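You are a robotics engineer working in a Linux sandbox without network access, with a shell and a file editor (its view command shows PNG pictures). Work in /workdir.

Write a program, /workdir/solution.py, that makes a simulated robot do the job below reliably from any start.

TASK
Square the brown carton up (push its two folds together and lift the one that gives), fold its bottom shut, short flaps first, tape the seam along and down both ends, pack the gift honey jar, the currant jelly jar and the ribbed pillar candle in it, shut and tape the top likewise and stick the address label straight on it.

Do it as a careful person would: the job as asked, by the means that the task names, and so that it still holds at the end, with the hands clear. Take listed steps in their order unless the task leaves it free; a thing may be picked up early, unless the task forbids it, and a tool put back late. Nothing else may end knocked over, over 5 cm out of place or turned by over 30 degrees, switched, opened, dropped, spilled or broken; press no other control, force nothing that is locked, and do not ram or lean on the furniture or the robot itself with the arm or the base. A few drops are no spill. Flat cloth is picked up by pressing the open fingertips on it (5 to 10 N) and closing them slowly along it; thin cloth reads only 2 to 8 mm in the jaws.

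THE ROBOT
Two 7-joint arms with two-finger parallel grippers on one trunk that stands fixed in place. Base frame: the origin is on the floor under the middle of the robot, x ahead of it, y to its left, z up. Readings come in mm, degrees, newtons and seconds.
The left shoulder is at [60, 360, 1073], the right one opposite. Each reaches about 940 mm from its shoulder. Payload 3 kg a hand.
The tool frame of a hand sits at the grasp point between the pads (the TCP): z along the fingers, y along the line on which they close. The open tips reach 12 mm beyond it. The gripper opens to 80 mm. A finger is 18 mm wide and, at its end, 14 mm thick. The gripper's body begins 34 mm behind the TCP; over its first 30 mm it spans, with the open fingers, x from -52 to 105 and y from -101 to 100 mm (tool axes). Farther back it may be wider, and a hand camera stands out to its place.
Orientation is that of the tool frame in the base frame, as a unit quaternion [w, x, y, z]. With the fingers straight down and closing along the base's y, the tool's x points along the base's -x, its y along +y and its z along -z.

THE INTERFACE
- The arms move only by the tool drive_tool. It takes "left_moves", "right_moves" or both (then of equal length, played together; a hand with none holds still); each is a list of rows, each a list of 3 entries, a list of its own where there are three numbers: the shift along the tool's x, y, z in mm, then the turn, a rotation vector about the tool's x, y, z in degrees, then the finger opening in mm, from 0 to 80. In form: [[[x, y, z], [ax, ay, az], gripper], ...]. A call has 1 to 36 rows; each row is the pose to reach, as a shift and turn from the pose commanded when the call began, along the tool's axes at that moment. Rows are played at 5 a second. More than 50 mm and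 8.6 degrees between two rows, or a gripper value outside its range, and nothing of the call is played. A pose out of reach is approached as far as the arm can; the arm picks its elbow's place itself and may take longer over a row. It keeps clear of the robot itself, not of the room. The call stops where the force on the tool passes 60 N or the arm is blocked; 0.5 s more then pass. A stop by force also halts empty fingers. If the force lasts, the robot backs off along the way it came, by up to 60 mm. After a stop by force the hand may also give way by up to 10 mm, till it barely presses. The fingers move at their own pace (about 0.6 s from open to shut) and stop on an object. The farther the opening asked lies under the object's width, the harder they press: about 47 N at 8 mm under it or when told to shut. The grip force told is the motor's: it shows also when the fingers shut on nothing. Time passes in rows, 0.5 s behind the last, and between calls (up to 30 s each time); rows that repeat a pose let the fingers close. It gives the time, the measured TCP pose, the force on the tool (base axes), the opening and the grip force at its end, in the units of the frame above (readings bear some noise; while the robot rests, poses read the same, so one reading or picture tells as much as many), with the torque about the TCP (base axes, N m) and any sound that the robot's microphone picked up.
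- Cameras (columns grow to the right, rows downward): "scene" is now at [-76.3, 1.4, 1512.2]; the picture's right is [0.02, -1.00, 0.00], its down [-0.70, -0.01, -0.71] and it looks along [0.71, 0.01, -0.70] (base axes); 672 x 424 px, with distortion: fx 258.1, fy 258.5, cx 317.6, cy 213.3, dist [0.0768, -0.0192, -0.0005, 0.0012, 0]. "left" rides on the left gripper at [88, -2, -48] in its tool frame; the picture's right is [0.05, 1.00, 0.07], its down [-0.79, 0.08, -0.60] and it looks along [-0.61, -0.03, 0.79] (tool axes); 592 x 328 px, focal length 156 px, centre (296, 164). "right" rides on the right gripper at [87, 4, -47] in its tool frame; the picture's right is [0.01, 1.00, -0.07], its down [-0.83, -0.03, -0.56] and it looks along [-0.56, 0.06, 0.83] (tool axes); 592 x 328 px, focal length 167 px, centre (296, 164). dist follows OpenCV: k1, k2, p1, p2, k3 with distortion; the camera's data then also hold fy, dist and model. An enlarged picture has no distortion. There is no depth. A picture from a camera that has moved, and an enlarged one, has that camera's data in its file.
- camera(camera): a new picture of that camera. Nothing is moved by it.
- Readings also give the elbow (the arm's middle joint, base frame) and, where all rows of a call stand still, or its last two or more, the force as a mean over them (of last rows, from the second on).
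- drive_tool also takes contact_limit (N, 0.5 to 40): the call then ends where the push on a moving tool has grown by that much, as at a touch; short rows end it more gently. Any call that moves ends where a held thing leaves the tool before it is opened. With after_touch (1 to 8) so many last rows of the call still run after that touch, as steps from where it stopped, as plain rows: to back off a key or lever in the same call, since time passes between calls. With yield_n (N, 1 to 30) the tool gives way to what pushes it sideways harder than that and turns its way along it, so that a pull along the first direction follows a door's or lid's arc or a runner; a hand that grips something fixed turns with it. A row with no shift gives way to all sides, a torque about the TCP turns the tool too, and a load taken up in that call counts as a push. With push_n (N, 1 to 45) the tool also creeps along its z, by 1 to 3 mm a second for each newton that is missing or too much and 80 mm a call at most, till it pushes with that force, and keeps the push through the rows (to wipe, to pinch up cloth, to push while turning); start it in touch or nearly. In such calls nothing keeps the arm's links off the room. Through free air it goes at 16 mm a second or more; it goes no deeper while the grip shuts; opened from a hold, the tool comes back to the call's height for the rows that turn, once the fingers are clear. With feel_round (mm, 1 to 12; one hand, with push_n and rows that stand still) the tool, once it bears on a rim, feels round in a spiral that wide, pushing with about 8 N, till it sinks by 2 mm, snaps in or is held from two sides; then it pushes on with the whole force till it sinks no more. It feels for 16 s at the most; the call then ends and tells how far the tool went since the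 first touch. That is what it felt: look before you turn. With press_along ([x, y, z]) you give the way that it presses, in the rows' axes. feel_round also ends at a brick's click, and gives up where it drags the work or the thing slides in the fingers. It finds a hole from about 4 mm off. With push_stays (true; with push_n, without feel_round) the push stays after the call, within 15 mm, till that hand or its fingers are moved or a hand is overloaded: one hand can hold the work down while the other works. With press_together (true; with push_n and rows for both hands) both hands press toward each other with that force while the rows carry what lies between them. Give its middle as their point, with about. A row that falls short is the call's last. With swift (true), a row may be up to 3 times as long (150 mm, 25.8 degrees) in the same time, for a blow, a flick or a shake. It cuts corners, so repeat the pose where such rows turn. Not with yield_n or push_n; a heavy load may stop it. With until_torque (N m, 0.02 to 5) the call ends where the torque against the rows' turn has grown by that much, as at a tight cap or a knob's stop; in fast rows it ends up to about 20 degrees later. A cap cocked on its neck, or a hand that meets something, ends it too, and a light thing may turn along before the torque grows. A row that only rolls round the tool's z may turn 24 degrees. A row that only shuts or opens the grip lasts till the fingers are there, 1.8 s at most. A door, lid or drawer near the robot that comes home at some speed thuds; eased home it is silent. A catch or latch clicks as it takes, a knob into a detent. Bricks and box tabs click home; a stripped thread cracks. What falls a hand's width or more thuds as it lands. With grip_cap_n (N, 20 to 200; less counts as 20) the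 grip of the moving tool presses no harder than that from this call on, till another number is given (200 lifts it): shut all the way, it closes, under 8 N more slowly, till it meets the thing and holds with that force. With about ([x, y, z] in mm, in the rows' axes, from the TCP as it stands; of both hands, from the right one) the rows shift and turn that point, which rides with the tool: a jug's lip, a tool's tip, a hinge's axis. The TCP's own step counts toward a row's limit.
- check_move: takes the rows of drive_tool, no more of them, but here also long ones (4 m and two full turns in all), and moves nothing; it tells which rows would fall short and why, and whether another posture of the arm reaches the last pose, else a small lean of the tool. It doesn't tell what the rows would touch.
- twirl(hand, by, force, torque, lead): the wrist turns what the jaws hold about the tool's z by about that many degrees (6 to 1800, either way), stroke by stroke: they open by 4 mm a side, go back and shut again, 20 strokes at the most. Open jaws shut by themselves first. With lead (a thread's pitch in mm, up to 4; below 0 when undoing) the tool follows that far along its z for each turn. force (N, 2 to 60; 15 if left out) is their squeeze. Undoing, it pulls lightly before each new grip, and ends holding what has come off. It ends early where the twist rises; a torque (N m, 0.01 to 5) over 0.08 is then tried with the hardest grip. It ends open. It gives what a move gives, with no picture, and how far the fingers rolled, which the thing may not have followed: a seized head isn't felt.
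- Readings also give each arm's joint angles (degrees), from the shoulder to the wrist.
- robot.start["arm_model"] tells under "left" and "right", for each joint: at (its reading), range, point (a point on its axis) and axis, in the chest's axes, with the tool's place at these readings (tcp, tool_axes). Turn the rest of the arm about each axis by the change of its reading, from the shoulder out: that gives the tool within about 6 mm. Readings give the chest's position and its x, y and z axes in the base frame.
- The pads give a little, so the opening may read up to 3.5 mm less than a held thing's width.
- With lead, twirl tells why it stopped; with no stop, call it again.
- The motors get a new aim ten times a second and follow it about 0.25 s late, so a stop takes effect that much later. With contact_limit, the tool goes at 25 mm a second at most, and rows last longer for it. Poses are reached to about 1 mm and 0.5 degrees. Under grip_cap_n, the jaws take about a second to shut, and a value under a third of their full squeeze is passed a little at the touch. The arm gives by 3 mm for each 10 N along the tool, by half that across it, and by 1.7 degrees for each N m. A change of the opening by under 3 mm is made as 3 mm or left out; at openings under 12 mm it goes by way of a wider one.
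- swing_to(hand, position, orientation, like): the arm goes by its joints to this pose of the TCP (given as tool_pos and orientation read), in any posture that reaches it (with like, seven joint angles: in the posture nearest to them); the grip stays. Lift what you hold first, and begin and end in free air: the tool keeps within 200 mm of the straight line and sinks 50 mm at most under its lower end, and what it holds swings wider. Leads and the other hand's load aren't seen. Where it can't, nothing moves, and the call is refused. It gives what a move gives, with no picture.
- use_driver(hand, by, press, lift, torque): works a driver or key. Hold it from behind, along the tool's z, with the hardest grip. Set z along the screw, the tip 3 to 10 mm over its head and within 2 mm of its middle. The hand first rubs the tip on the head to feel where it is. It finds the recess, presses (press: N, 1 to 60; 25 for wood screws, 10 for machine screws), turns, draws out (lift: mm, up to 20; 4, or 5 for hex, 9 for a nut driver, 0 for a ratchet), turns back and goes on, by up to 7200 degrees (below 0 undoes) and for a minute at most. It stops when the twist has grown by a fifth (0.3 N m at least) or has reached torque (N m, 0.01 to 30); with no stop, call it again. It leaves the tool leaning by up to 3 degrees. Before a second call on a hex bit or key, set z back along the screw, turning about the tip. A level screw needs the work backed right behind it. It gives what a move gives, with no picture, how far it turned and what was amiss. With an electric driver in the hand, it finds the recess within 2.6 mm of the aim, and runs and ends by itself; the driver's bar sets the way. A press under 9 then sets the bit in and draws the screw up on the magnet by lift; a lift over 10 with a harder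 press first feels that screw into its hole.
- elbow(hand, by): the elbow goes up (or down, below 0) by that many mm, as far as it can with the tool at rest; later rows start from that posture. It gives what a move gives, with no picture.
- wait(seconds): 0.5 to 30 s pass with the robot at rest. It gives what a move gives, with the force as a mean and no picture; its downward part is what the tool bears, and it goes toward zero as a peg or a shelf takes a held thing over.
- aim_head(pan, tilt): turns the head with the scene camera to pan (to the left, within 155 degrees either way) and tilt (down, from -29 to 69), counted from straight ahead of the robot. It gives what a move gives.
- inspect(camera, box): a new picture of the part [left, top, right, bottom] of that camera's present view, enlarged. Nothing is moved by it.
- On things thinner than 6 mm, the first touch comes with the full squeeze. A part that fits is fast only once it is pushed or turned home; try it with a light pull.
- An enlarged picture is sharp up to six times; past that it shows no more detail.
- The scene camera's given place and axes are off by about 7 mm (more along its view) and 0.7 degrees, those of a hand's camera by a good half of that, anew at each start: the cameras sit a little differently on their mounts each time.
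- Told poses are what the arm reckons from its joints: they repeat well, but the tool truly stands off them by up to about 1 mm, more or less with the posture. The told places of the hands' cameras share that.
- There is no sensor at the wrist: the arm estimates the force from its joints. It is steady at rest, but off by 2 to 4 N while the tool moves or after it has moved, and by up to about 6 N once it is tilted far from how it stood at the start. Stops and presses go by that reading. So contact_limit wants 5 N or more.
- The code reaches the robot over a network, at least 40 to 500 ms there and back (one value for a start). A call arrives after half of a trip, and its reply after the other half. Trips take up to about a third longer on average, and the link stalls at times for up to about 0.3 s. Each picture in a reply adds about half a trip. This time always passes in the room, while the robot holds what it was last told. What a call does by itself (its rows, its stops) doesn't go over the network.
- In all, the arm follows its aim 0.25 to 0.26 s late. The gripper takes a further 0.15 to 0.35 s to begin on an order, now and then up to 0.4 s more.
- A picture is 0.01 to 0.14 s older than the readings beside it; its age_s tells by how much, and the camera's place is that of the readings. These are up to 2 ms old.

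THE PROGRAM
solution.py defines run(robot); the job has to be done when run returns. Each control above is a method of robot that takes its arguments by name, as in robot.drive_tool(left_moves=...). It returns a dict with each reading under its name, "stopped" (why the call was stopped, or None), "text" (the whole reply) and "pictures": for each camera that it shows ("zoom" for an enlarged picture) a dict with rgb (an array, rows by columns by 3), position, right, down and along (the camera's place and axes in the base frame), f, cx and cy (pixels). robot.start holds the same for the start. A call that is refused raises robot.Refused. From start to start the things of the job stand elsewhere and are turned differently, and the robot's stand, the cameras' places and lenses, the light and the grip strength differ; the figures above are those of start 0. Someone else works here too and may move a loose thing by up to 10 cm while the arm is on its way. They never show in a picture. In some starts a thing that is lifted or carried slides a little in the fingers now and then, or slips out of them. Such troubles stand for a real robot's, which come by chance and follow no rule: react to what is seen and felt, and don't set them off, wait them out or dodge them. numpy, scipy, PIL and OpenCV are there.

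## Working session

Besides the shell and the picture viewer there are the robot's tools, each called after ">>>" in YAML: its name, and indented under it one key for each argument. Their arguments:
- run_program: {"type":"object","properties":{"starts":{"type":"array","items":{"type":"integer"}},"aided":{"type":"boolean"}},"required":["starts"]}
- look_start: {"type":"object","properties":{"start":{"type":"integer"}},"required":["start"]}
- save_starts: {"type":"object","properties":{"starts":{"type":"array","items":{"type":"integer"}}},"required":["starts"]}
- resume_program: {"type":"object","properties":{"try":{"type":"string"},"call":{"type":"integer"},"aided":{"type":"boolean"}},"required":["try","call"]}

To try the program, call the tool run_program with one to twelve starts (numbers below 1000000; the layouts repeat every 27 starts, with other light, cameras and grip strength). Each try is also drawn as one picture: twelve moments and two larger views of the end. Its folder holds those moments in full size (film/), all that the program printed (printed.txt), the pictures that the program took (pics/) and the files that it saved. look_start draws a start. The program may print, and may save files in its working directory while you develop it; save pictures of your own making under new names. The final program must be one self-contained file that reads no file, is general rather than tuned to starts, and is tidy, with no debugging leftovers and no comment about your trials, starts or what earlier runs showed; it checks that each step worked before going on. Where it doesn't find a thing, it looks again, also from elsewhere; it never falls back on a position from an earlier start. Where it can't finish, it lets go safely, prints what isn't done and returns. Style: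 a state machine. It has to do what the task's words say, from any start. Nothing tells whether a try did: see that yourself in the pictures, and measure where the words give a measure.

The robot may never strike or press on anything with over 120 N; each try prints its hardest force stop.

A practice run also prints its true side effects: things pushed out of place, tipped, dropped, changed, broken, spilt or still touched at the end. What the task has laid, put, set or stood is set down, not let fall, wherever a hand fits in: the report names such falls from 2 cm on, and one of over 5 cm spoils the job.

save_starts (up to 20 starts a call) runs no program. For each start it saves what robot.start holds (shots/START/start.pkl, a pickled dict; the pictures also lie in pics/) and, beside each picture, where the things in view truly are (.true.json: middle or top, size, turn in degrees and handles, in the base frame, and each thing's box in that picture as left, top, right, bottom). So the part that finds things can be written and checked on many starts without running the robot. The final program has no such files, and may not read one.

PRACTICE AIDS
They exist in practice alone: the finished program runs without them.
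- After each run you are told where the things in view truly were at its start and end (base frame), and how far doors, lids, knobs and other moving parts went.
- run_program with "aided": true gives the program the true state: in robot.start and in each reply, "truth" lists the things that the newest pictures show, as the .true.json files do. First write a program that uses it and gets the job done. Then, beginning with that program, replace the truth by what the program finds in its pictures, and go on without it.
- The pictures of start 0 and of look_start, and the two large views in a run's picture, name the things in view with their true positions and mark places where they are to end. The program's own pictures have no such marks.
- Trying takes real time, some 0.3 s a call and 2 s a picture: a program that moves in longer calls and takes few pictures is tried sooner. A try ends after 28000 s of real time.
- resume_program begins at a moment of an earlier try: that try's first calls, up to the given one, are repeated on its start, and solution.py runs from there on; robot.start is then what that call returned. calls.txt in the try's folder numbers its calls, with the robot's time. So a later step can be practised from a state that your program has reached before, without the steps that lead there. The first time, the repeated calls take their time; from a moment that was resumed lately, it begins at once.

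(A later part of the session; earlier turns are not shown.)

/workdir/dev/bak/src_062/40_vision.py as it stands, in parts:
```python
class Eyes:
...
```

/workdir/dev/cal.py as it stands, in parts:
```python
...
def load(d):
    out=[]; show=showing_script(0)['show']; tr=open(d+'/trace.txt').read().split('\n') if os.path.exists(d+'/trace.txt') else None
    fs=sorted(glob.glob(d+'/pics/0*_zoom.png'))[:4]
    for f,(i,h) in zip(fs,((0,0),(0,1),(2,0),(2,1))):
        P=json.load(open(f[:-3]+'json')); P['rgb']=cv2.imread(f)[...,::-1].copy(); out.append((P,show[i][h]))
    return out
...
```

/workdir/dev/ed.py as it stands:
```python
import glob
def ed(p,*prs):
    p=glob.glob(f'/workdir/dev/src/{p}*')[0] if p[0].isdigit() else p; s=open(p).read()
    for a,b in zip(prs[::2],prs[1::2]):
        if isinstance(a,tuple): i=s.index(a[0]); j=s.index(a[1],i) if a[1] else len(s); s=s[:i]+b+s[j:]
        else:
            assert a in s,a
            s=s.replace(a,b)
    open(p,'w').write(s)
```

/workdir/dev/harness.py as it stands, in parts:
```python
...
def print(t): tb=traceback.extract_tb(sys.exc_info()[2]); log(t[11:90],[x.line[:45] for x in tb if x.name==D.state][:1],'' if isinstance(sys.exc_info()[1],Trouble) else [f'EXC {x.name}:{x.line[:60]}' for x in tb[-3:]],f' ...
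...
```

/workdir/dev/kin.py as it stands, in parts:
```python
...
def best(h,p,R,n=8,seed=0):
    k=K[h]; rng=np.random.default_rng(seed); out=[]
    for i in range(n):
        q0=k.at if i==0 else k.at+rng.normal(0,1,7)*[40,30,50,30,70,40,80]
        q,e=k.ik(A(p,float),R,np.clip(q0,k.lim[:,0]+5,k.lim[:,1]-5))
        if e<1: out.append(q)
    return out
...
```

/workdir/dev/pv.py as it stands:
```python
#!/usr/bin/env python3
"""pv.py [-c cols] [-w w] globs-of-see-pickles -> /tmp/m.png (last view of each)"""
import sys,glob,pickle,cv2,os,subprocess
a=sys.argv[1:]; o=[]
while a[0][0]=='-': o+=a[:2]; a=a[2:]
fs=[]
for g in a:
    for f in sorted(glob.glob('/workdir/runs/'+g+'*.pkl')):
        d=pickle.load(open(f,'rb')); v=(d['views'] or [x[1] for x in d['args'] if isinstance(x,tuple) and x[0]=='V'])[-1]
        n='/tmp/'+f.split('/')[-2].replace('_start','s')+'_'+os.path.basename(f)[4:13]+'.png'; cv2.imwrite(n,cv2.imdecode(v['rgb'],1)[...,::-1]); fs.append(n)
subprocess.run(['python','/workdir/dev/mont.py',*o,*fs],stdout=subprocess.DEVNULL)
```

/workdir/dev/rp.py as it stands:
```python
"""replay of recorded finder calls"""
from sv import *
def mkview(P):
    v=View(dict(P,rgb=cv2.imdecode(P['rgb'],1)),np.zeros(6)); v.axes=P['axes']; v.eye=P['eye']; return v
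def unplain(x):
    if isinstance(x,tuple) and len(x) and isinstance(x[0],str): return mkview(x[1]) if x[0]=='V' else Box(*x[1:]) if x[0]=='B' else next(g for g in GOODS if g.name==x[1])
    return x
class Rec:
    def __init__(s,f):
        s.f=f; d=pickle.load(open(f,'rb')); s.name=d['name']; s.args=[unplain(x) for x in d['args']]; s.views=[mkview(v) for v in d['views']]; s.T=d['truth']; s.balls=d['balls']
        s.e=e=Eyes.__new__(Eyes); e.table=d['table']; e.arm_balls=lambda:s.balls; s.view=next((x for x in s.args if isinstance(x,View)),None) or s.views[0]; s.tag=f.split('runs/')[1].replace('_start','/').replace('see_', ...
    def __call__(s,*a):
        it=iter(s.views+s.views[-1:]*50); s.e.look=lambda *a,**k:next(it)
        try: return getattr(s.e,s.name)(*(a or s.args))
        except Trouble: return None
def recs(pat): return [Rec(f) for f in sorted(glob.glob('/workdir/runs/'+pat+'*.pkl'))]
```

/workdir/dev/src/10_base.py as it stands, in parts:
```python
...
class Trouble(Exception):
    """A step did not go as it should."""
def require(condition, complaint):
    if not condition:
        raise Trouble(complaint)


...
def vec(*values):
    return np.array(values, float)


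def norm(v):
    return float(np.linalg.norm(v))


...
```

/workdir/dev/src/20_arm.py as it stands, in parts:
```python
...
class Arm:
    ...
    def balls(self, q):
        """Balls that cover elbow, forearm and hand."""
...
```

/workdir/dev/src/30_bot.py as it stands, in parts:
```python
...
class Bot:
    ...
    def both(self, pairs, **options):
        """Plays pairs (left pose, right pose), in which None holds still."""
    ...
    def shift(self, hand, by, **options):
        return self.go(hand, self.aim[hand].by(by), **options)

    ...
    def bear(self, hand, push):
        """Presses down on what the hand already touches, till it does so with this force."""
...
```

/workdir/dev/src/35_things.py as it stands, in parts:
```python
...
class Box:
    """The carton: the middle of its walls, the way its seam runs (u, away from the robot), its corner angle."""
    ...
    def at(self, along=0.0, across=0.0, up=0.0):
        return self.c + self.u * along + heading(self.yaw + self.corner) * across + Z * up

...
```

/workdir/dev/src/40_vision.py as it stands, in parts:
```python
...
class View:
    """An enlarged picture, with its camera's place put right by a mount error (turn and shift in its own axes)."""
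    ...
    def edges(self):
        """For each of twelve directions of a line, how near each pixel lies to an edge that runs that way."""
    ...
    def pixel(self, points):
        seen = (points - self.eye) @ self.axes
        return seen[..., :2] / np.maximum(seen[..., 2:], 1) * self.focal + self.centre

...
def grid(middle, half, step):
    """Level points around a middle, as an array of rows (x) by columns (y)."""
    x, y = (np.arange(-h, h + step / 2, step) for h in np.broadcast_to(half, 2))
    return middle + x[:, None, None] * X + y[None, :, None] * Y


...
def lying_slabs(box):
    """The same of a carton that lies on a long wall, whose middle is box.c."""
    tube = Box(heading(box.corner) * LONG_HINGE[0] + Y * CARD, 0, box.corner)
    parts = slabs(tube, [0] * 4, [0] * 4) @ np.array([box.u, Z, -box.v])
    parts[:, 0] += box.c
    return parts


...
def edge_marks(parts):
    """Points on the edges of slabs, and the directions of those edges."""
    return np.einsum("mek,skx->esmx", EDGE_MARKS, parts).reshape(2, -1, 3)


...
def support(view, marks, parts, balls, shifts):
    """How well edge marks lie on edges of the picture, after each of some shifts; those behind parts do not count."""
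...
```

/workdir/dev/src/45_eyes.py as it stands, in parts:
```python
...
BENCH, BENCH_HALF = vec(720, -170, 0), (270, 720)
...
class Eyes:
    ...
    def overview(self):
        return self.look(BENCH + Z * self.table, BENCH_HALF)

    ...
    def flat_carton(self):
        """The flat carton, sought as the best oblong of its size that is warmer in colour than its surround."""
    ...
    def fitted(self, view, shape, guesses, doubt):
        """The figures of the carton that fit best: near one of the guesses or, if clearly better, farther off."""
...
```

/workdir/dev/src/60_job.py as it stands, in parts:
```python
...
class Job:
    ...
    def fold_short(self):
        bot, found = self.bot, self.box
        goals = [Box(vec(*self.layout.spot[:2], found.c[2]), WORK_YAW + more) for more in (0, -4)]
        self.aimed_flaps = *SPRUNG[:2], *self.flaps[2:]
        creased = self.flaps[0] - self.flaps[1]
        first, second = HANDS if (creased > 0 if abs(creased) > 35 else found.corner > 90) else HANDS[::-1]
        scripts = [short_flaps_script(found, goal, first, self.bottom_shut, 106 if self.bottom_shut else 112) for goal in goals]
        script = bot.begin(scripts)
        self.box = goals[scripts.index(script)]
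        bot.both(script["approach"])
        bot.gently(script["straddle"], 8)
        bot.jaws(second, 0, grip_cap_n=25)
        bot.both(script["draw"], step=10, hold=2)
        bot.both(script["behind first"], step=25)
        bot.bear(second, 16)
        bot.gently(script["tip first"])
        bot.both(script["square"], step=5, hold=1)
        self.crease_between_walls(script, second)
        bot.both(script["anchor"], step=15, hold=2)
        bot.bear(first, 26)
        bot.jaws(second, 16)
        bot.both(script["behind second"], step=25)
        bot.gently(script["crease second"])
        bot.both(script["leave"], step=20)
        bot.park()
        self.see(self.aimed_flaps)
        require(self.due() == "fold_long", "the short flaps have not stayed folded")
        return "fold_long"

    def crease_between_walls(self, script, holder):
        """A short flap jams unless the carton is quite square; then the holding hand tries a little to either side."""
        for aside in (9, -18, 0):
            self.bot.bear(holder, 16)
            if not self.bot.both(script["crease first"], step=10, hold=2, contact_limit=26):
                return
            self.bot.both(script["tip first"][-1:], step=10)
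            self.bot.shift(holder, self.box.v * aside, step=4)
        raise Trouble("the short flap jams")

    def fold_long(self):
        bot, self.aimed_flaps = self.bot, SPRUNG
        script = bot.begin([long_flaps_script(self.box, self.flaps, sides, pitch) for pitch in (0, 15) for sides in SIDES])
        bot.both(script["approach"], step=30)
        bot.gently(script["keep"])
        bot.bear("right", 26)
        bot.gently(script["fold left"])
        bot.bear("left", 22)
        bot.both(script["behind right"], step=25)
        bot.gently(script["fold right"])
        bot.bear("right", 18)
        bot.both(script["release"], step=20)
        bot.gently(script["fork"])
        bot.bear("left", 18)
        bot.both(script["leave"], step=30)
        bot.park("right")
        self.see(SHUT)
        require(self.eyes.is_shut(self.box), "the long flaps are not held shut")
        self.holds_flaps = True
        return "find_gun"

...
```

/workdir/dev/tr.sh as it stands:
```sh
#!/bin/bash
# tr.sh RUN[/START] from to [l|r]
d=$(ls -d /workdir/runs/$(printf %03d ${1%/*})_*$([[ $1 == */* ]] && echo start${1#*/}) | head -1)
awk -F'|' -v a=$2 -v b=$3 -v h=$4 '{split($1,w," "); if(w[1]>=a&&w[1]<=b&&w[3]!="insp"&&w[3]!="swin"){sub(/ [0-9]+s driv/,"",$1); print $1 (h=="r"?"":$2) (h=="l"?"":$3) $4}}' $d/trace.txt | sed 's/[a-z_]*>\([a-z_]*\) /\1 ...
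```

View /tmp/m.png

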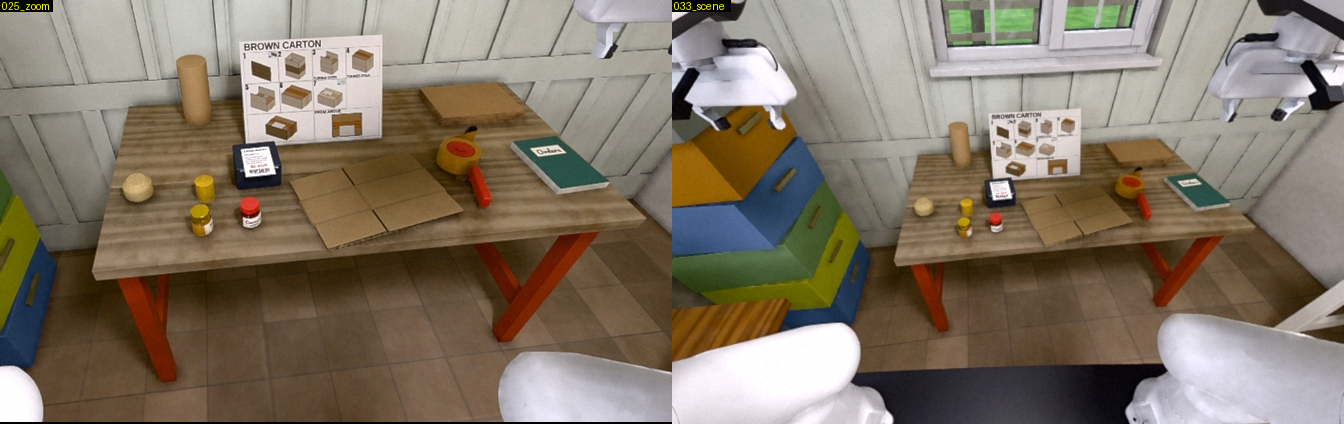

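```bash
cd /workdir/dev && cat > tfl.py <<'EOF'
"""flat_carton regression on the overview that the label finder recorded"""
import rp,sys,json
from sv import *
from PIL import Image
def one(view,table):
    e=Eyes.__new__(Eyes); e.table=table; e.look=lambda *a,**k:view
    try: return e.flat_carton()
    except Trouble: return None
f='/workdir/runs/089_start31/pics/025_zoom'; P=json.load(open(f+'.json')); P['rgb']=np.array(Image.open(f+'.png'))[...,:3]
v=View(P,vec(0,-.2,.2,-9,-5.7,-2.1)); print(one(v,750),one(v,741),'true 705,-210,-73')
if len(sys.argv)>1:
  seen=set()
  for d in sorted(glob.glob('/workdir/runs/'+sys.argv[1]),reverse=True):
    n=d.split('start')[-1]; fl=sorted(glob.glob(d+'/see_002*_label_*.pkl')); ly=sorted(glob.glob(d+'/see_002*_lying*.pkl'))
    if n in seen or not fl or not ly: continue
    seen.add(n); r=rp.Rec(fl[0]); t=rp.Rec(ly[0])(); b=one(r.views[0],750)
    print(n,b and (int(norm((b.at(80)-t.at(80))[:2])),int(b.yaw-t.yaw)),end='; ')
EOF
python tfl.py; sed -n 76,174p src/40_vision.py; sed -n 196,292p src/40_vision.py
```

```text
Box(c=array([475.3, 338.7, 750. ]), yaw=-21, corner=2) Box(c=array([479.3, 334.7, 741. ]), yaw=-21, corner=2) true 705,-210,-73


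def is_yellow(colour):
    return hue(colour) > 0.5


GLARE = math.log(240)
COLOURED = {HONEY: is_yellow, JELLY: is_red, CANDLE: is_yellow}


def broad(mask, radius):
    """The parts of a mask that a disc of this radius fits into."""
    disc = cv2.getStructuringElement(cv2.MORPH_ELLIPSE, (2 * round(radius) + 1,) * 2)
    return cv2.morphologyEx(np.uint8(mask), cv2.MORPH_OPEN, disc)


def patches(mask, points, least):
    """The points of each connected patch of a mask, the largest first."""
    labels, count = ndimage.label(mask)
    sizes = np.bincount(labels.ravel())
    return [points[labels == i] for i in sorted(range(1, count + 1), key=lambda i: -sizes[i]) if sizes[i] >= least]


def rectangle(points):
    """Middle, direction, length and width of the least rectangle around level points."""
    (x, y), (a, b), angle = cv2.minAreaRect(np.float32(points[:, :2]))
    return vec(x, y, points[0, 2]), wrap(angle if a > b else angle + 90, 180), max(a, b), min(a, b)


def finger_pixels(view, pose, doubt):
    """Where the ends of a hand's white fingers are, and the pixels that show them."""
    def marks(side, spots):
        return np.array([pose.p + pose.R @ vec(FINGER_HALF_WIDTH, side * (pose.gap / 2 + y), z) for y, z in spots])

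    heights = (-4, -1, 2, 5, 8)
    pairs = [((10.2, z), (7.6, z)) for z in heights] + [((12.6, z), (15.4, z)) for z in heights]
    pairs += [((y, 9.2), (y, 12.2)) for y in (10.4, 11, 11.6, 12.2)]

    def match(side, shifts):
        inner, outer = (view.at_pixels(view.pixel(marks(side, spots)) + shifts[:, None]).min(-1) for spots in zip(*pairs))
        return np.tanh(0.6 * (inner - outer)).mean(1)

    scale = view.focal / ((pose.p - view.eye) @ view.axes[:, 2])
    shifts = grid(np.zeros(3), doubt, doubt / 45).reshape(-1, 3)[:, :2] * scale
    common = shifts[np.argmax(sum(ndimage.maximum_filter(match(side, shifts).reshape(91, 91), 5) for side in (1, -1)))]
    shifts = common + grid(np.zeros(3), 5, 0.2).reshape(-1, 3)[:, :2] * scale
    sightings = []
    for side in (1, -1):
        score, end = match(side, shifts), marks(side, [(11.4, 6)])[0]
        if score.max() > 0.25:
            sightings.append((end, view.pixel(end) + shifts[score.argmax()]))
    return sightings


def round_tops(view, places, radius, coloured, least):
    """Those of the places that are the top of a plain coloured cylinder, the clearest first; glare may whiten a part."""
    def around(radius, down=0, every=1):
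        return view.colour(places[:, None] + spokes[::every] * radius - Z * down)

    places, spokes = places.reshape(-1, 3), ring(range(0, 360, 12))
    places = places[(coloured(around(0.7 * radius, every=5)).mean(1) > 0.6) & view.shows(places)]
    side = around(radius - 3, 8)
    places = places[(coloured(side) | (side[..., 0] > GLARE)).mean(1) > 0.92]
    inside = around(0.75 * radius)
    own = np.median(inside, 1, keepdims=True)
    plain = 1 - contrast(inside[..., :2], own[..., :2], 0.3).mean(1)
    far = (places - view.eye)[:, :2] @ spokes[:, :2].T > 0
    rim = (contrast(around(radius - 1.3), around(radius + 1.3), 0.2) * np.where(far, 1.6, 0.4)).mean(1)
    apart = 2 * (contrast(around(radius + 4), own, 0.6) * far).mean(1)
    light = own[:, 0, 0] > np.median(view.logs[::8, ::8, 0]) - 0.2
    score, found = plain * rim * np.sqrt(apart) * light, []
    for i in np.argsort(-score)[:(score > least).sum()]:
        if all(norm(places[i] - other) > 2.1 * radius for other in found):
            found.append(places[i])
    return found


def has_neck(view, top):
    """Whether the colour changes down the side under a round top, as on a jar but not on a candle."""
    sides = top + ring(azimuth(view.eye - top) + np.arange(-60, 61, 15)) * 22
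    green = view.colour(sides[:, None] - np.arange(10, 35)[:, None] * Z)[..., 1]
    return np.sort(np.ptp(green, axis=1))[:5].mean() > 0.22


def light_oblongs(view, points, level, step):
    """The patches among level points that are lighter than level and have the label's size."""
    light = broad(ndimage.binary_fill_holes(view.colour(points).min(-1) > level), 9 / step)
    for patch in patches(light, points, 7000 / step ** 2):
        middle, yaw, length, width = rectangle(patch)
        if abs(length / 2 - LABEL_HALF_LENGTH) < 6 and abs(width / 2 - LABEL_HALF_WIDTH) < 5:
            yield Box(middle, yaw)


def lightness_beside(view, label, wider):
    """How light it is along the long sides of a label's place, this far outside them."""
    spots = [label.at(along, side * (LABEL_HALF_WIDTH + wider)) for side in (-1, 1) for along in range(-50, 51, 10)]
    return np.median(np.exp(view.colour(np.array(spots)).min(-1)))



def lying_slabs(box):
    """The same of a carton that lies on a long wall, whose middle is box.c."""
    tube = Box(heading(box.corner) * LONG_HINGE[0] + Y * CARD, 0, box.corner)
    parts = slabs(tube, [0] * 4, [0] * 4) @ np.array([box.u, Z, -box.v])
    parts[:, 0] += box.c
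    return parts


EDGE_MARKS = np.array([[(1, t, end, face), (0, 1, 0, 0)] for t in np.linspace(0.08, 0.92, 7) for end in (0, 1) for face in (0, 1)]
                      + [[(1, end, t, face), (0, 0, 1, 0)] for t in np.linspace(0.05, 0.95, 10) for end in (0, 1) for face in (0, 1)])
FREE_EDGES = EDGE_MARKS[:, 0, 1] > 0.3
RIGHT_FLAP = slice(10, 11)
NO_SLABS = np.zeros((0, 4, 3))


def edge_marks(parts):
    """Points on the edges of slabs, and the directions of those edges."""
    return np.einsum("mek,skx->esmx", EDGE_MARKS, parts).reshape(2, -1, 3)


def hidden(points, eye, parts, balls):
    """Which points lie behind slabs or balls."""
    sight = eye - points
    sight /= np.linalg.norm(sight, axis=1, keepdims=True)
    to_slab = np.linalg.inv(parts[:, 1:])
    start, way = (points - parts[:, :1]) @ to_slab, sight @ to_slab + 1e-12
    low, high = -start / way, (1 - start) / way
    inside = np.maximum(low, high).min(2) - np.maximum(np.minimum(low, high).max(2), 0)
    aside = np.linalg.norm(np.cross(balls[:, None, :3] - points, sight), axis=2)
    before = (eye - balls[:, :3]) @ sight.T > balls[:, 3:]
    return (inside > 0.3).any(0) | (before & (aside < balls[:, 3:])).any(0)


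def fit_slabs(view, shape, guess, doubt, balls):
    """The figures near guess for which the edges of shape(figures) lie on edges of the picture, and how well they do."""
    random, span = np.random.default_rng(0), np.arange(-70, 70.1, 0.5)
    figures, spread = vec(*guess), np.diag(doubt) ** 2
    for blur in (5, 2.5, 1.2, 0.6):
        points, along = edge_marks(shape(figures))
        shown = ~hidden(points, view.eye, shape(figures), balls) & view.shows(points)
        if shown.sum() < 60:
            return figures, 0.0
        pixels = view.pixel(points[shown])
        along = view.pixel(points[shown] + 0.01 * along[shown]) - pixels
        along /= np.linalg.norm(along, axis=1, keepdims=True)
        normal = along[:, ::-1] * (1, -1)
        lines = pixels[:, None] + span[:, None] * normal[:, None]
        colours = np.mean([view.at_pixels(lines + along[:, None] * off) for off in (-3, 0, 3)], 0)
        edge = contrast(np.roll(colours, 2, 1), np.roll(colours, -2, 1), 0.15)
        edge[:, :3] = edge[:, -3:] = 0
        edge = np.sqrt(edge) * (edge == ndimage.maximum_filter1d(edge, 3, 1))
        fading = -0.5 * (np.arange(-6 * blur // 1, 6 * blur + 1) / (2 * blur)) ** 2
        near_edge = np.exp(ndimage.grey_dilation(np.log(edge + 1e-3), structure=fading[None]))
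        slopes = np.array([((view.pixel(edge_marks(shape(figures + 0.1 * step))[0][shown]) - pixels) * normal).sum(1) / 0.1
                           for step in np.eye(len(figures))])
        start = figures
        for _ in range(4):
            tries = random.multivariate_normal(figures, spread, 1500)
            columns = np.clip(np.rint(2 * (tries - start) @ slopes).astype(int) + len(span) // 2, 0, len(span) - 1)
            score = near_edge[np.arange(len(pixels)), columns].mean(1)
            best = tries[np.argsort(0.001 * (((tries - guess) / doubt) ** 2).sum(1) - score)[:60]]
            figures, spread = best[:20].mean(0), 1.3 * np.cov(best.T) + np.diag(doubt) ** 2 * (0.01 * blur) ** 2
    return figures, float(score.max())


def support(view, marks, parts, balls, shifts):
    """How well edge marks lie on edges of the picture, after each of some shifts; those behind parts do not count."""
    points, along = marks[:, ~hidden(marks[0], view.eye, parts, balls)]
    x, y = (view.pixel(points + 0.01 * along) - view.pixel(points)).T
    ways = np.rint(np.degrees(np.arctan2(y, x)) / 15).astype(int) % 12
    pixels = np.clip(view.pixel(points + shifts[:, None]), 0, view.size - 1).astype(int)
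    return view.edges[ways, pixels[..., 1], pixels[..., 0]].sum(1) / max(len(marks[0]) / 5, len(points))


def lying_outline(box, good, eye):
    """Edge marks of a good that lies along u with its middle at c, as an eye sees it."""
    sight = eye - box.c
    front = unit(sight - box.u * (sight @ box.u))
    side, half = np.cross(box.u, front), good.top / 2
    marks = [(box.at(along) + side * radius, box.u)
             for along in np.linspace(-0.8, 0.8, 9) * half for radius in (-good.body, good.body)]
    marks += [(box.at(end) + (side * cos(angle) + front * sin(angle) * -np.sign(end * sight @ box.u)) * good.radius,
               side * sin(angle) + front * cos(angle) * np.sign(end * sight @ box.u))
              for end in (-half, half) for angle in range(30, 151, 15)]
    return np.array(marks).transpose(1, 0, 2)


def search_slabs(view, shape, guess, balls):
    """Rough figures for fit_slabs, with the first three (place and yaw) sought far from guess."""
    def tried(yaw):
        parts = shape((*guess[:2], yaw, *guess[3:]))
        score = support(view, edge_marks(parts), parts, balls, shifts)
        return score.max(), (*(guess[:2] + shifts[score.argmax(), :2]), yaw, *guess[3:])

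    shifts = grid(np.zeros(3), 126, 7).reshape(-1, 3)
    return max(map(tried, guess[2] + np.arange(-80, 81, 4)))[1]
```

```bash
cd /workdir/dev && cat > t10.py <<'EOF'
import rp,sys,json,time
from sv import *
from PIL import Image
f='/workdir/runs/089_start31/pics/025_zoom'; P=json.load(open(f+'.json')); P['rgb']=np.array(Image.open(f+'.png'))[...,:3]
cases=[('31',View(P,vec(0,-.2,.2,-9,-5.7,-2.1)),Box(vec(705,-210,741),-73))]
seen=set()
for d in sorted(glob.glob('/workdir/runs/08[4679]_*'),reverse=True):
    n=d.split('start')[-1]; fl=sorted(glob.glob(d+'/see_00[23]*_label_*.pkl')); ly=sorted(glob.glob(d+'/see_00[23]*_lying*.pkl'))
    if n in seen or not fl or not ly: continue
    seen.add(n); cases.append((n,rp.Rec(fl[0]).views[0],rp.Rec(ly[0])()))
def score_maps(view):
    points = grid(BENCH + Z * (750 + 8), (330, 720), 4)
    colour = np.float32(view.colour(points))
    rises=[np.stack(np.gradient(cv2.GaussianBlur(colour@np.float32(w), (0, 0), 1.5)), -1) for w in ((1.5,0,-1),(1,0,-1))]
    out=[]
    for yaw in range(-180, 0, 3):
        box=Box(np.zeros(3),yaw); S=[[],[],[]]
        for o, along, reach, length in ((box.u, box.v, 188, 125), (box.v, box.u, 128, 185)):
            x,y=np.moveaxis(view.pixel(points+0.01*along)-view.pixel(points),-1,0); ways=np.rint(np.degrees(np.arctan2(y,x))/15).astype(int)%12
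            px=np.clip(view.pixel(points),0,view.size-1).astype(int); E=np.float32(view.edges[ways,px[...,1],px[...,0]])
            for sign in (1,-1):
                line = np.zeros((121, 121), np.float32)
                ends = [tuple(int(round(c)) for c in 60 + (sign * o * reach + along * end)[1::-1] / 4) for end in (-length, length)]
                cv2.line(line, *ends, 1); line/=line.sum()
                for k,m_ in enumerate((np.tanh(-sign*rises[0]@o[:2]/0.05),np.tanh(-sign*rises[1]@o[:2]/0.03),E)): S[k].append(cv2.filter2D(m_,-1,line))
        out.append([(np.mean(s,0)+np.min(s,0))/2*(np.abs(points[...,0]-BENCH[0])<200) for s in S])
    return points,np.array(out)
for n,v,t in cases:
    pts,S=score_maps(v); near=np.linalg.norm((pts-t.at(80))[...,:2],axis=-1)<50; yw=abs(np.arange(-180,0,3)-t.yaw)<10
    ok=yw[:,None,None]&near; o=[]
    for s in (S[:,0],S[:,1],S[:,2],(S[:,1]+S[:,2])/2): o.append(f'{s[ok].max():.2f}/{s[~ok].max():.2f}'.replace('0.','.'))
    print(n,*o,end=' | ')
EOF
time python t10.py
```

```text
31 .22/.34 .23/.49 .71/.67 .35/.43 | 38 .13/.22 .14/.22 .11/.22 .12/.19 | 37 .23/.24 .24/.25 .19/.23 .22/.23 | 36 .23/.24 .24/.24 .18/.25 .21/.20 | 33 .09/.28 .08/.29 .08/.28 .07/.22 | 32 .31/.23 .17/.28 .31/.29 .20/.27 | 30 .10/.19 .12/.27 .17/.25 .13/.21 | 27 .22/.24 .22/.26 .14/.28 .18/.23 | 19 .21/.20 .22/.25 .17/.23 .19/.22 | 18 .23/.23 .20/.24 .24/.29 .22/.23 | 16 .17/.20 .17/.23 .18/.24 .17/.20 | 15 .23/.24 .24/.25 .21/.37 .21/.22 | 9 .21/.22 .22/.25 .27/.30 .19/.24 | 7 .24/.24 .24/.24 .21/.26 .22/.22 | 6 .19/.26 .16/.32 .23/.32 .18/.24 | 5 .21/.23 .20/.29 .12/.23 .15/.23 | 4 .15/.21 .15/.23 .11/.19 .12/.19 | 3 .15/.24 .19/.28 .16/.25 .17/.21 | 2 .24/.25 .25/.25 .20/.33 .22/.23 | 13 .24/.24 .23/.23 .19/.23 .21/.21 | 12 .09/.21 .09/.25 .12/.38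 .11/.22 | 11 .17/.21 .11/.25 .11/.28 .10/.18 | 10 .23/.23 .23/.24 .17/.27 .20/.21 | 0 .23/.24 .22/.29 .16/.25 .19/.23 | 17 .23/.24 .23/.32 .19/.55 .21/.33 | 14 .20/.22 .19/.25 .30/.32 .20/.25 | 1 .21/.21 .21/.23 .17/.30 .19/.24 | 
real	1m51.550s
user	2m1.012s
sys	0m1.775s
```

```bash
cd /workdir/dev && sed -i 's/_label_\*/_gun_*/' t10.py tfl.py && time python t10.py
```

```text
31 .22/.34 .23/.49 .71/.67 .35/.43 | 38 .83/.41 .40/.57 .82/.70 .51/.51 | 37 .91/.46 .90/.53 .77/.57 .84/.45 | 36 .88/.43 .45/.48 .72/.60 .56/.40 | 33 .72/.40 .60/.43 .74/.54 .63/.45 | 32 .90/.39 .82/.47 .72/.60 .75/.38 | 30 .61/.33 .44/.57 .67/.50 .52/.47 | 27 .75/.47 .58/.45 .70/.54 .60/.45 | 19 .61/.46 .38/.46 .71/.69 .40/.48 | 18 .80/.36 .40/.53 .81/.68 .59/.42 | 16 .87/.41 .79/.42 .72/.56 .75/.37 | 15 .84/.45 .80/.43 .69/.71 .73/.47 | 9 .74/.40 .30/.61 .73/.60 .49/.44 | 7 .54/.36 .31/.49 .80/.61 .46/.45 | 6 .78/.44 .55/.43 .77/.52 .62/.40 | 5 .80/.50 .60/.42 .80/.61 .62/.41 | 4 .92/.42 .67/.50 .78/.69 .69/.42 | 3 .87/.37 .82/.51 .68/.53 .74/.43 | 2 .95/.50 .87/.45 .84/.62 .85/.41 | 13 .78/.47 .40/.41 .85/.63 .49/.43 | 12 .74/.43 .48/.48 .86/.54 .64/.41 | 11 .44/.40 .22/.64 .77/.70 .37/.53 | 10 .87/.49 .65/.52 .73/.55 .65/.44 | 0 .85/.41 .63/.45 .78/.56 .68/.43 | 17 .60/.37 .22/.43 .74/.64 .40/.43 | 14 .50/.49 .38/.54 .75/.68 .46/.47 | 1 .72/.31 .56/.39 .70/.50 .61/.41 | 
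real	1m57.732s
user	2m8.157s
sys	0m1.639s
```

```bash
cd /workdir/dev && sed -n '1,/^def score_maps/p' t10.py | head -n -1 > t11.py && cat >> t11.py <<'EOF'
shifts=grid(np.zeros(3),(200,500),7).reshape(-1,3); yaws=np.arange(-150,-29,3)
for n,v,t in cases:
    S=[];t0=time.time()
    for yaw in yaws:
        parts=lying_slabs(Box(BENCH+Z*742,yaw,2)); S.append(support(v,edge_marks(parts),parts,np.zeros((0,4)),shifts))
    S=np.array(S); ok=(abs(yaws-t.yaw)<10)[:,None]&(np.linalg.norm((BENCH+shifts-t.c)[:,:2],axis=1)<40)
    print(n,f'{S[ok].max():.2f}/{S[~ok].max():.2f}'.replace('0.','.'),end=' | ')
print(time.time()-t0)
EOF
time python t11.py
```

```text
31 .69/.54 | 38 .72/.51 | 37 .68/.57 | 36 .69/.55 | 33 .71/.54 | 32 .70/.51 | 30 .68/.51 | 27 .70/.57 | 19 .68/.58 | 18 .69/.53 | 16 .66/.52 | 15 .64/.54 | 9 .67/.58 | 7 .72/.53 | 6 .73/.51 | 5 .71/.57 | 4 .72/.56 | 3 .71/.53 | 2 .69/.58 | 13 .70/.61 | 12 .77/.54 | 11 .73/.50 | 10 .70/.58 | 0 .69/.58 | 17 .67/.53 | 14 .72/.55 | 1 .65/.56 | 5.160243272781372
real	2m59.002s
user	2m50.683s
sys	0m19.731s
```

```bash
cd /workdir/dev && cat > e1.py <<'EOF'
from ed import ed
ed('45', ('    def flat_carton(self):','    def fitted('), '''    def flat_carton(self):
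        """The flat carton, roughly: where the picture of the whole bench shows its edges best."""
        def tried(yaw):
            parts = lying_slabs(Box(middle, yaw, 2))
            score = support(view, edge_marks(parts), parts, NO_BALLS, shifts)
            return score.max(), Box(middle + shifts[score.argmax()], yaw, 2)

        view, middle, shifts = self.overview(), BENCH + Z * self.table, grid(np.zeros(3), (200, 500), 7).reshape(-1, 3)
        score, box = max(map(tried, range(-159, -20, 3)), key=lambda found: found[0])
        require(score > 0.55, "the flat carton is not to be seen")
        return box

''', 'NO_SLABS, balls[:0], shifts','NO_SLABS, NO_BALLS, shifts')
ed('40','NO_SLABS = np.zeros((0, 4, 3))','NO_SLABS, NO_BALLS = np.zeros((0, 4, 3)), np.zeros((0, 4))')
EOF
python e1.py; grep -n "def short_flaps_script" -A52 src/50_scripts.py; sed -n '/=stand_up/,$p' ../runs/089_start32/log.txt | cut -c1-120 | grep upri; ./tr.sh 89/32 163 184 | grep -v bear | cut -c1-150
```

```text
133:def short_flaps_script(found, box, first, flared, furthest):
134-    """Creases the short flaps inward: the left hand the near one, the right hand the far one.
135-
136-    While the hand named first does so, the other one pinches its own flap and pulls the carton square by it, into box.
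137-    Then the first holds the carton down by the edge of its wall.
138-    """
139-    second = "right" if first == "left" else "left"
140-    side = {"left": NEAR, "right": FAR}
141-
142-    def pinch(box):
143-        right = -heading(box.yaw + box.corner)
144-        return Pose(box.on_flap(side[second], 0, 70, CARD / 2, -12), axes(leaning(right, 32 * side[second][0]), x=right), 0)
145-
146-    def push(hand, angle, reach, gap=80, lean=12):
147-        point, out = box.on_flap(side[hand], angle, reach, aside=-12), box.out(side[hand])
148-        return pusher(point, out, lean, 1, gap) if hand == "left" else pusher(point, out, 0, -1, gap, 8)
149-
150-    def behind(hand):
151-        return push(hand, 0, 62, 0, 0).by(box.out(side[hand]) * (50 if flared and hand == "left" else 18))
152-
153-    def tip(hand):
154-        return only(hand, [push(hand, 0, 62, 0, 0), push(hand, 15, 60, 20, 4), push(hand, 30, 58, 50), push(hand, 42, 55)])
155-
156-    def crease(hand):
157-        return only(hand, [push(hand, angle, reach) for angle, reach in ((60, 52), (75, 48), (90, 48), (furthest, 48))])
158-
159-    def off(hand):
160-        return [push(hand, 80, 48), push(hand, 60, 48), push(hand, 40, 50)]
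161-
162-    def pair(of_first, of_second):
163-        return (of_first, of_second) if first == "left" else (of_second, of_first)
164-
165-    anchor, yaw, fixed = push(first, 90, 10, lean=4), box.yaw + 90 - found.corner, side[first][0] * SHORT_HINGE[0]
166-    skew = Box(box.at(fixed) - heading(yaw) * fixed, yaw, found.corner)
167-    return {"approach": [pair(behind(first).by(Z * 70 + box.out(side[first]) * 15), pinch(found).up(55).jaws(44))],
168-            "straddle": only(second, [pinch(found).jaws(44)]),
169-            "draw": only(second, [pinch(found).up(4), pinch(skew).up(4), pinch(skew)]),
170-            "behind first": only(first, [behind(first)]),
171-            "tip first": tip(first),
172-            "square": only(second, [pinch(box).up(-2)]),
173-            "crease first": crease(first),
174-            "anchor": only(first, off(first) + [anchor.up(30), anchor.up(-3)]),
175-            "behind second": only(second, [pinch(box).up(40).jaws(16), behind(second).up(45), behind(second)]),
176-            "crease second": tip(second) + crease(second),
177-            "leave": only(second, off(second)) + [pair(anchor.up(120), off(second)[-1].up(80))]}
178-
179-
180-def fork_pose(box, angle, gap, lift=0.0):
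181-    """The left hand with one finger on the left long flap; at 90 degrees the other holds the right one."""
182-    point = box.on_flap(LEFT, angle, 62, aside=-85) - box.v * gap / 2
183-    return Pose.touching(point, axes(leaning(-box.u, 8), x=-box.u), (0, 0, FINGER_END), gap).up(lift + 1.2)
184-
185-
   upri 668,-139,-26,88 [nan,nan,nan,nan] tilt 90 e 6,-3,-0,-5 [-0,0,1,0] fit 0.53
   upri 660,-147,-19,88 [nan,nan,nan,nan] tilt 90 e 10,-4,-0,-4 [-1,0,0,-75] fit 0.53
   upri 669,-145,-25,88 [nan,nan,nan,nan] tilt 90 e 1,-1,0,-1 [1,56,-1,-71] fit 0.44
   upri 673,-141,-26,88 [nan,nan,nan,nan] tilt 90 e 1,-1,1,-1 [0,56,-1,-71] fit 0.53
163 fold_short draw l* 554,-127,991 F-1,0,1 T0.1,0.2,0 g3.4/27 r 805,-236,1066 F0,0,0 T-0.1,0.1,0 g0/18 
164 fold_short behind first l 554,-127,991 F-1,1,1 T0.1,0.1,0 g3.4/27 r* 792,-228,996 F0,-1,0 T0,0.2,0.1 g0/18 
167 gently tip first l 556,-127,991 F-2,3,14 T0.1,0.2,0 g3.4/27 r* 780,-221,983 F1,-2,10 T0,0.5,0 g79.7/0 
168 fold_short square l* 563,-107,990 F-4,-2,4 T0,0.2,0 g3.4/27 r 780,-220,981 F2,0,6 T0.1,0.4,0.1 g79.7/0 
171 crease_between_walls crease first l 565,-105,990 F0,2,2 T0,0.2,0 g3.4/27 r* 768,-212,957 F3,-6,5 T0.1,0.4,0.2 g79.7/0 TOUCH
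172 crease_between_walls tip first l 566,-106,991 F-1,0,4 T-0.1,0.2,0.1 g3.4/27 r* 779,-220,974 F1,2,-1 T-0.3,0.4,0 g79.9/0 
173 crease_between_walls l* 569,-98,990 F-1,0,1 T-0.2,0.1,-0.1 g3.4/27 r 779,-220,974 F1,1,1 T-0.2,0.2,0 g79.9/0 
176 crease_between_walls crease first l 571,-97,990 F-1,1,1 T-0.1,0.1,-0.2 g3.4/28 r* 767,-212,949 F1,-3,4 T0,0.4,0.1 g79.7/0 TOUCH
177 crease_between_walls tip first l 570,-98,991 F-2,0,3 T0,0.1,-0.1 g3.4/28 r* 778,-220,974 F-2,-1,-1 T0,-0.2,-0.1 g79.9/0 
178 crease_between_walls l* 563,-112,991 F1,2,2 T0.3,0.2,-0.1 g3.4/28 r 778,-220,974 F-2,0,-1 T-0.1,-0.1,0 g79.9/0 
181 crease_between_walls crease first l 564,-111,991 F0,2,3 T0.1,0.2,0 g3.4/28 r* 766,-213,953 F0,-4,4 T0.1,0.2,0.1 g79.7/0 TOUCH
182 crease_between_walls tip first l 564,-111,991 F0,3,3 T0.1,0.2,0 g3.4/27 r* 777,-219,974 F-1,-1,-3 T0.1,0,0 g79.9/0 
183 crease_between_walls l* 564,-111,991 F-1,2,3 T0.1,0.2,0 g3.4/28 r 778,-220,974 F0,-1,-3 T0.1,0,0 g79.9/0 
184 305s wait back_off l 564,-111,991 F0,3,3 T0.1,0.2,0 g3.4/27 r 778,-220,974 F0,-1,-3 T0.1,0,0 g79.9/0 
```

```bash
cd /workdir/dev && for d in ../runs/089_* ../runs/087_start{5,4,6}; do echo "${d##*_start}: $(grep -E "gently tip first|fold_short square|walls crease first" $d/trace.txt | sed -E 's/^([0-9]+) .*(tip first|square|crease first) \| l\*? [-0-9,]+ F([-0-9,]+) .*\| r\*? [-0-9]+,[-0-9]+,([0-9]+) F([-0-9,]+) .*\|(.*)$/\2 \4 \5\6/; s/tip first/|T/; s/square [0-9]+/S/; s/crease first/C/; s/ +TOUCH/!/' | tr '\n' ' ' | tr -s ' ')"; done; for d in ../runs/089_*; do echo -n "${d##*_start}: "; grep -B1 '^=fold_short' $d/log.txt | grep upri | sed -E 's/ +upri [0-9]+,[-0-9]+,([-0-9]+),([0-9]+) .* e [-0-9]+,[-0-9]+,([-0-9]+),([-0-9]+) .*/\2+\4/' | tr '\n' ' '; done
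```

```text
15: |T 970 1,-2,8 S 0,-1,5 C 935 -1,-4,4! C 907 0,-1,6 |T 902 -3,-2,13 S -4,-7,1 C 902 -4,-9,12 
16: |T 980 1,0,8 S 2,1,6 C 920 1,-1,5 |T 910 0,-3,14 S 1,-2,-3 C 910 -2,-2,13 
18: |T 973 0,1,9 S 2,2,5 C 938 -1,-3,5! C 908 -2,3,6 |T 903 -4,2,13 S -4,-4,4 C 903 -6,-4,14 
19: |T 965 3,0,10 S 3,0,7 C 905 0,-1,4 |T 896 0,-1,14 S 1,-5,1 C 896 -1,-5,13 
27: |T 978 1,-2,9 S 0,0,5 C 940 1,-4,5! C 915 -1,-1,5 
30: |T 974 0,-1,4 S 2,1,3 C 944 1,-2,2! C 935 -1,-1,4! C 934 -1,-1,-1! |T 967 -2,1,0 S -2,1,0 C 934 -1,1,2! C 911 -2,-1,5 |T 904 -9,0,12 S -8,-6,0 C 904 -10,-6,15 
31: 
32: |T 983 1,-2,10 S 2,0,6 C 957 3,-6,5! C 949 1,-3,4! C 953 0,-4,4! |T 976 0,-1,0 S -1,-1,-2 C 956 4,-4,2! C 945 -1,-2,4! C 953 2,-4,4! |T 976 -2,-2,-1 S -3,-2,-1 C 954 2,-6,4! C 945 -2,-2,1! C 949 1,-3,3! 
33: |T 982 1,-1,9 S 1,0,7 C 950 -2,-4,6! C 918 0,-1,8 
36: |T 963 1,1,5 S 0,1,4 C 905 1,2,3 
37: |T 972 0,1,6 S 3,1,4 C 942 -1,-4,5! C 909 0,0,5 |T 904 -4,0,13 S -3,-5,3 C 904 -4,-5,15 
38: |T 961 -1,0,7 S 0,0,7 C 903 -1,1,6 |T 896 2,0,12 S 2,-3,2 C 896 -1,-2,14 
5: |T 982 -1,0,7 S 0,0,6 C 922 -2,0,5 
4: |T 970 5,0,4 S 3,0,0 C 938 2,0,3! C 911 1,3,4 
6: |T 980 2,-2,11 S 2,-1,6 C 922 -4,-2,9 |T 900 0,-2,6 S 0,-2,6 C 848 -3,2,9 
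15: 88+-5 16: 88+-3 18: 88+-6 19: 88+-6 27: 88+-7 30: 88+-4 88+-0 31: 32: 88+-4 88+-1 88+-1 33: 88+-4 36: 88+-1 37: 88+-5 88+-4 38: 88+-4 
```

```bash
cd /workdir/dev && cat > e1.py <<'EOF'
from ed import ed
ed('60', ('    def crease_between_walls(','    def fold_long('), '''    def crease_between_walls(self, script, first, holder):
        """A short flap jams unless the carton is quite square; it is then kept under push while the holder draws on."""
        bot, path, limit = self.bot, script["crease first"], 26
        for aside in (0 if self.bottom_shut else 7, 10, 10, 10, -40, -10):
            bot.shift(holder, self.box.v * aside, step=4)
            bot.bear(holder, 16)
            if not bot.both(path, step=10, hold=2, contact_limit=limit):
                return bot.both(script["square"], step=5)
            bot.bear(first, 15)
            path, limit = path[-2:], 14
        raise Trouble("the short flap jams")

''', 'self.crease_between_walls(script, second)','self.crease_between_walls(script, first, second)')
EOF
python e1.py; grep -n "def carry_script" -A26 src/50_scripts.py; ./tr.sh 89/16 375 399 | grep -v "insp\|swin" | cut -c1-150; ./tr.sh 89/36 383 402 | grep -v "insp\|swin" | cut -c1-150;  python pv.py -c 3 -w 520 '089_start16/see_038*_good_near' '089_start16/see_039*_good_near' '089_start33/see_042[2-5]*_good_near' '089_start33/see_044[2-5]*_good_near' '089_start36/see_040[0]*_good_near'
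```

```text
255:def carry_script(hand, start, goal, spin, lift):
256-    """A hand takes a thing from above at start, lifts it, and carries it to goal, turning it by spin."""
257-    end = Pose(goal, turn(Z, spin) @ start.R, 0)
258-    midway = Pose((start.p + goal) / 2, turn(Z, spin / 2) @ start.R, 0)
259-    return {"approach": only(hand, [start.by(-start.R[:, 2] * 40 + Z * 80).jaws(80), start.up(60).jaws(80)]),
260-            "reach": only(hand, [start.up(30).jaws(66), start.jaws(66)]),
261-            "lift": only(hand, [start.up(15)]),
262-            "carry": only(hand, [start.up(lift), midway.up(lift), end.up(lift)]),
263-            "lower": only(hand, [end.up(14)]),
264-            "leave": only(hand, [end.up(40).jaws(62)])}
265-
266-
267-def righting_script(hand, good, fallen, lean, yaw):
268-    """A hand that leans toward the top of a fallen good takes it, swings it upright and turns it by yaw.
269-
270-    With no lean it only turns the good, to get at it better. Of fallen, c is the middle and u points to the top.
271-    """
272-    R = axes(leaning(fallen.u, lean), x=fallen.u * np.sign(45 - lean))
273-    tip, rise = (90, good.top / 2 + 8 - good.body) if lean else (0, 0)
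274-    grasp = Pose.touching(fallen.at(8), R, (0, 0, 5), 0)
275-    end = Pose.touching(fallen.at(up=rise), turn(Z, yaw) @ turn(fallen.v, -tip) @ R, (0, 0, 5), 0)
276-    before, after = (pose.by(-pose.R[:, 2] * 60).jaws(80) for pose in (grasp, end))
277-    return {"approach": only(hand, [before.up(70), before]),
278-            "reach": only(hand, [grasp.jaws(80)]),
279-            "carry": only(hand, [grasp.up(15), grasp.up(35), end.up(25), end.up(14)]),
280-            "leave": only(hand, [end.jaws(80), after, after.up(80)])}
281-
375 pack>gently reach l* 789,117,813 F-1,-1,1 T-0.1,-0.1,0 g67.8/0 r 400,-450,1300 F1,0,0 T-0.1,0.2,0.1 g59.8/0 
376 pack>jaws l* 789,117,813 F-1,0,1 T-0.1,-0.1,0 g43.4/28 r 400,-450,1300 F1,0,0 T-0.1,0.2,0.1 g59.8/0 
377 carry lift l* 789,117,828 F-2,-1,-2 T0,-0.2,-0.2 g43.4/28 r 400,-450,1300 F1,0,0 T-0.1,0.2,0.1 g59.8/0 
378 carry carry l* 595,-158,1011 F0,0,-2 T0,0.2,-0.2 g43.4/28 r 400,-450,1300 F1,0,1 T0,0.1,0.1 g59.8/0 
379 carry lower l* 594,-159,837 F1,-1,2 T0,0.4,-0.2 g43.4/28 r 400,-450,1300 F1,0,0 T-0.1,0.1,0.1 g59.8/0 
380 pack>carry>touch l* 595,-158,824 F2,0,0 T-0.1,0.3,-0.2 g43.4/28 r 400,-450,1300 F2,1,0 T-0.1,0.2,0.1 g59.8/0 TOUCH
381 pack>carry>jaws l* 595,-158,826 F2,1,1 T-0.2,0.3,-0.1 g61.3/0 r 400,-450,1300 F2,1,0 T-0.1,0.2,0.1 g59.8/0 
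382 pack>part_with leave l* 596,-159,823 F2,0,2 T-0.1,0.4,-0.2 g61.3/0 r 400,-450,1300 F2,1,0 T-0.1,0.2,0.1 g59.8/0 
383 pack>part_with leave l* 595,-159,861 F0,0,-1 T0,0.2,-0.5 g61.3/0 r 400,-450,1300 F2,1,0 T-0.1,0.2,0.1 g59.8/0 
385 pack>part_with leave l* 595,-159,821 F2,-2,7 T-0.1,0.5,-0.1 g61.3/0 r 400,-450,1300 F2,1,1 T-0.1,0.2,0.1 g59.8/0 
386 pack>part_with leave l* 595,-159,861 F-1,-2,0 T0.2,-0.1,-0.2 g61.3/0 r 400,-450,1300 F2,1,0 T-0.1,0.2,0.1 g59.8/0 
388 carry l* 595,-159,990 F1,-2,-1 T0.1,0.3,-0.4 g61.3/0 r 400,-450,1300 F0,0,2 T0,0,0.1 g59.8/0 
389 pack>park l* 476,120,1076 F0,0,-1 T0,0,-0.1 g61.3/0 r 400,-450,1300 F3,0,0 T0,0.2,0.1 g59.8/0 
396 carry approach l 400,449,1300 F-1,-1,-1 T0.2,0,-0.3 g61.3/0 r* 595,-159,882 F2,1,0 T-0.2,0.2,0.2 g80/0 
398 pack>gently reach l 400,449,1300 F-1,-1,-1 T0.1,-0.1,-0.2 g61.3/0 r* 596,-159,836 F3,1,3 T-0.1,0.4,0 g65.0/0 TOUCH
399 818s wait back_off l 400,449,1300 F-1,-1,-1 T0.1,-0.1,-0.2 g61.3/0 r 596,-158,836 F3,0,3 T0.1,0.5,0 g65.0/0 
383 pack>jaws l* 638,314,786 F0,-1,-1 T-0.1,0.1,0.1 g47.5/26 r 400,-450,1300 F0,1,-1 T-0.2,0,0.1 g61.3/0 
384 carry lift l* 637,314,800 F0,-1,-4 T-0.2,0,0 g47.5/26 r 400,-450,1300 F1,1,-2 T-0.1,0,0.1 g61.3/0 
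385 carry carry l* 639,-139,984 F-1,1,-3 T-0.3,-0.1,0.1 g47.5/27 r 400,-450,1300 F2,-1,-2 T0,0.1,0.1 g61.3/0 
386 carry lower l* 638,-140,808 F1,0,-1 T-0.1,0.1,0.1 g47.5/26 r 400,-450,1300 F0,2,-2 T-0.2,0.1,0.1 g61.3/0 
387 pack>carry>touch l* 638,-140,799 F-1,0,0 T-0.4,0,0.3 g47.5/26 r 400,-450,1300 F0,3,-3 T-0.3,0,0.1 g61.3/0 TOUCH
388 pack>carry>jaws l* 638,-140,799 F0,0,2 T-0.5,0.1,0.1 g65.5/0 r 400,-450,1300 F0,3,-3 T-0.3,0,0.1 g61.3/0 
389 pack>part_with leave l* 638,-140,798 F-2,1,6 T-0.5,0.1,0.1 g65.5/0 r 400,-450,1300 F0,3,-3 T-0.2,0,0.1 g61.3/0 
390 pack>part_with leave l* 639,-139,833 F-1,0,-2 T-0.3,-0.2,0.1 g61.6/0 r 400,-450,1300 F1,3,-2 T-0.3,0.1,0.1 g61.3/0 
392 carry l* 639,-141,963 F1,-1,-1 T-0.1,-0.1,0.2 g61.6/0 r 400,-450,1300 F0,0,0 T-0.1,-0.1,0.2 g61.3/0 
393 pack>park l* 498,118,1061 F1,-2,-2 T0.1,0.1,0.1 g61.6/0 r 400,-450,1300 F1,1,-2 T-0.1,0.2,0.1 g61.3/0 
399 carry approach l 400,450,1300 F0,-1,-1 T0,-0.1,0 g61.6/0 r* 639,-137,854 F3,0,-2 T-0.1,0.3,0.1 g80/0 
401 pack>gently reach l 400,450,1300 F0,-1,-1 T-0.1,0,0.1 g61.6/0 r* 640,-137,799 F1,1,0 T-0.3,0,0.1 g66.0/0 TOUCH
402 869s wait back_off l 400,450,1300 F0,-1,0 T0,0,0.1 g61.6/0 r 640,-137,799 F1,2,1 T-0.3,0,0.1 g66.0/0 
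```

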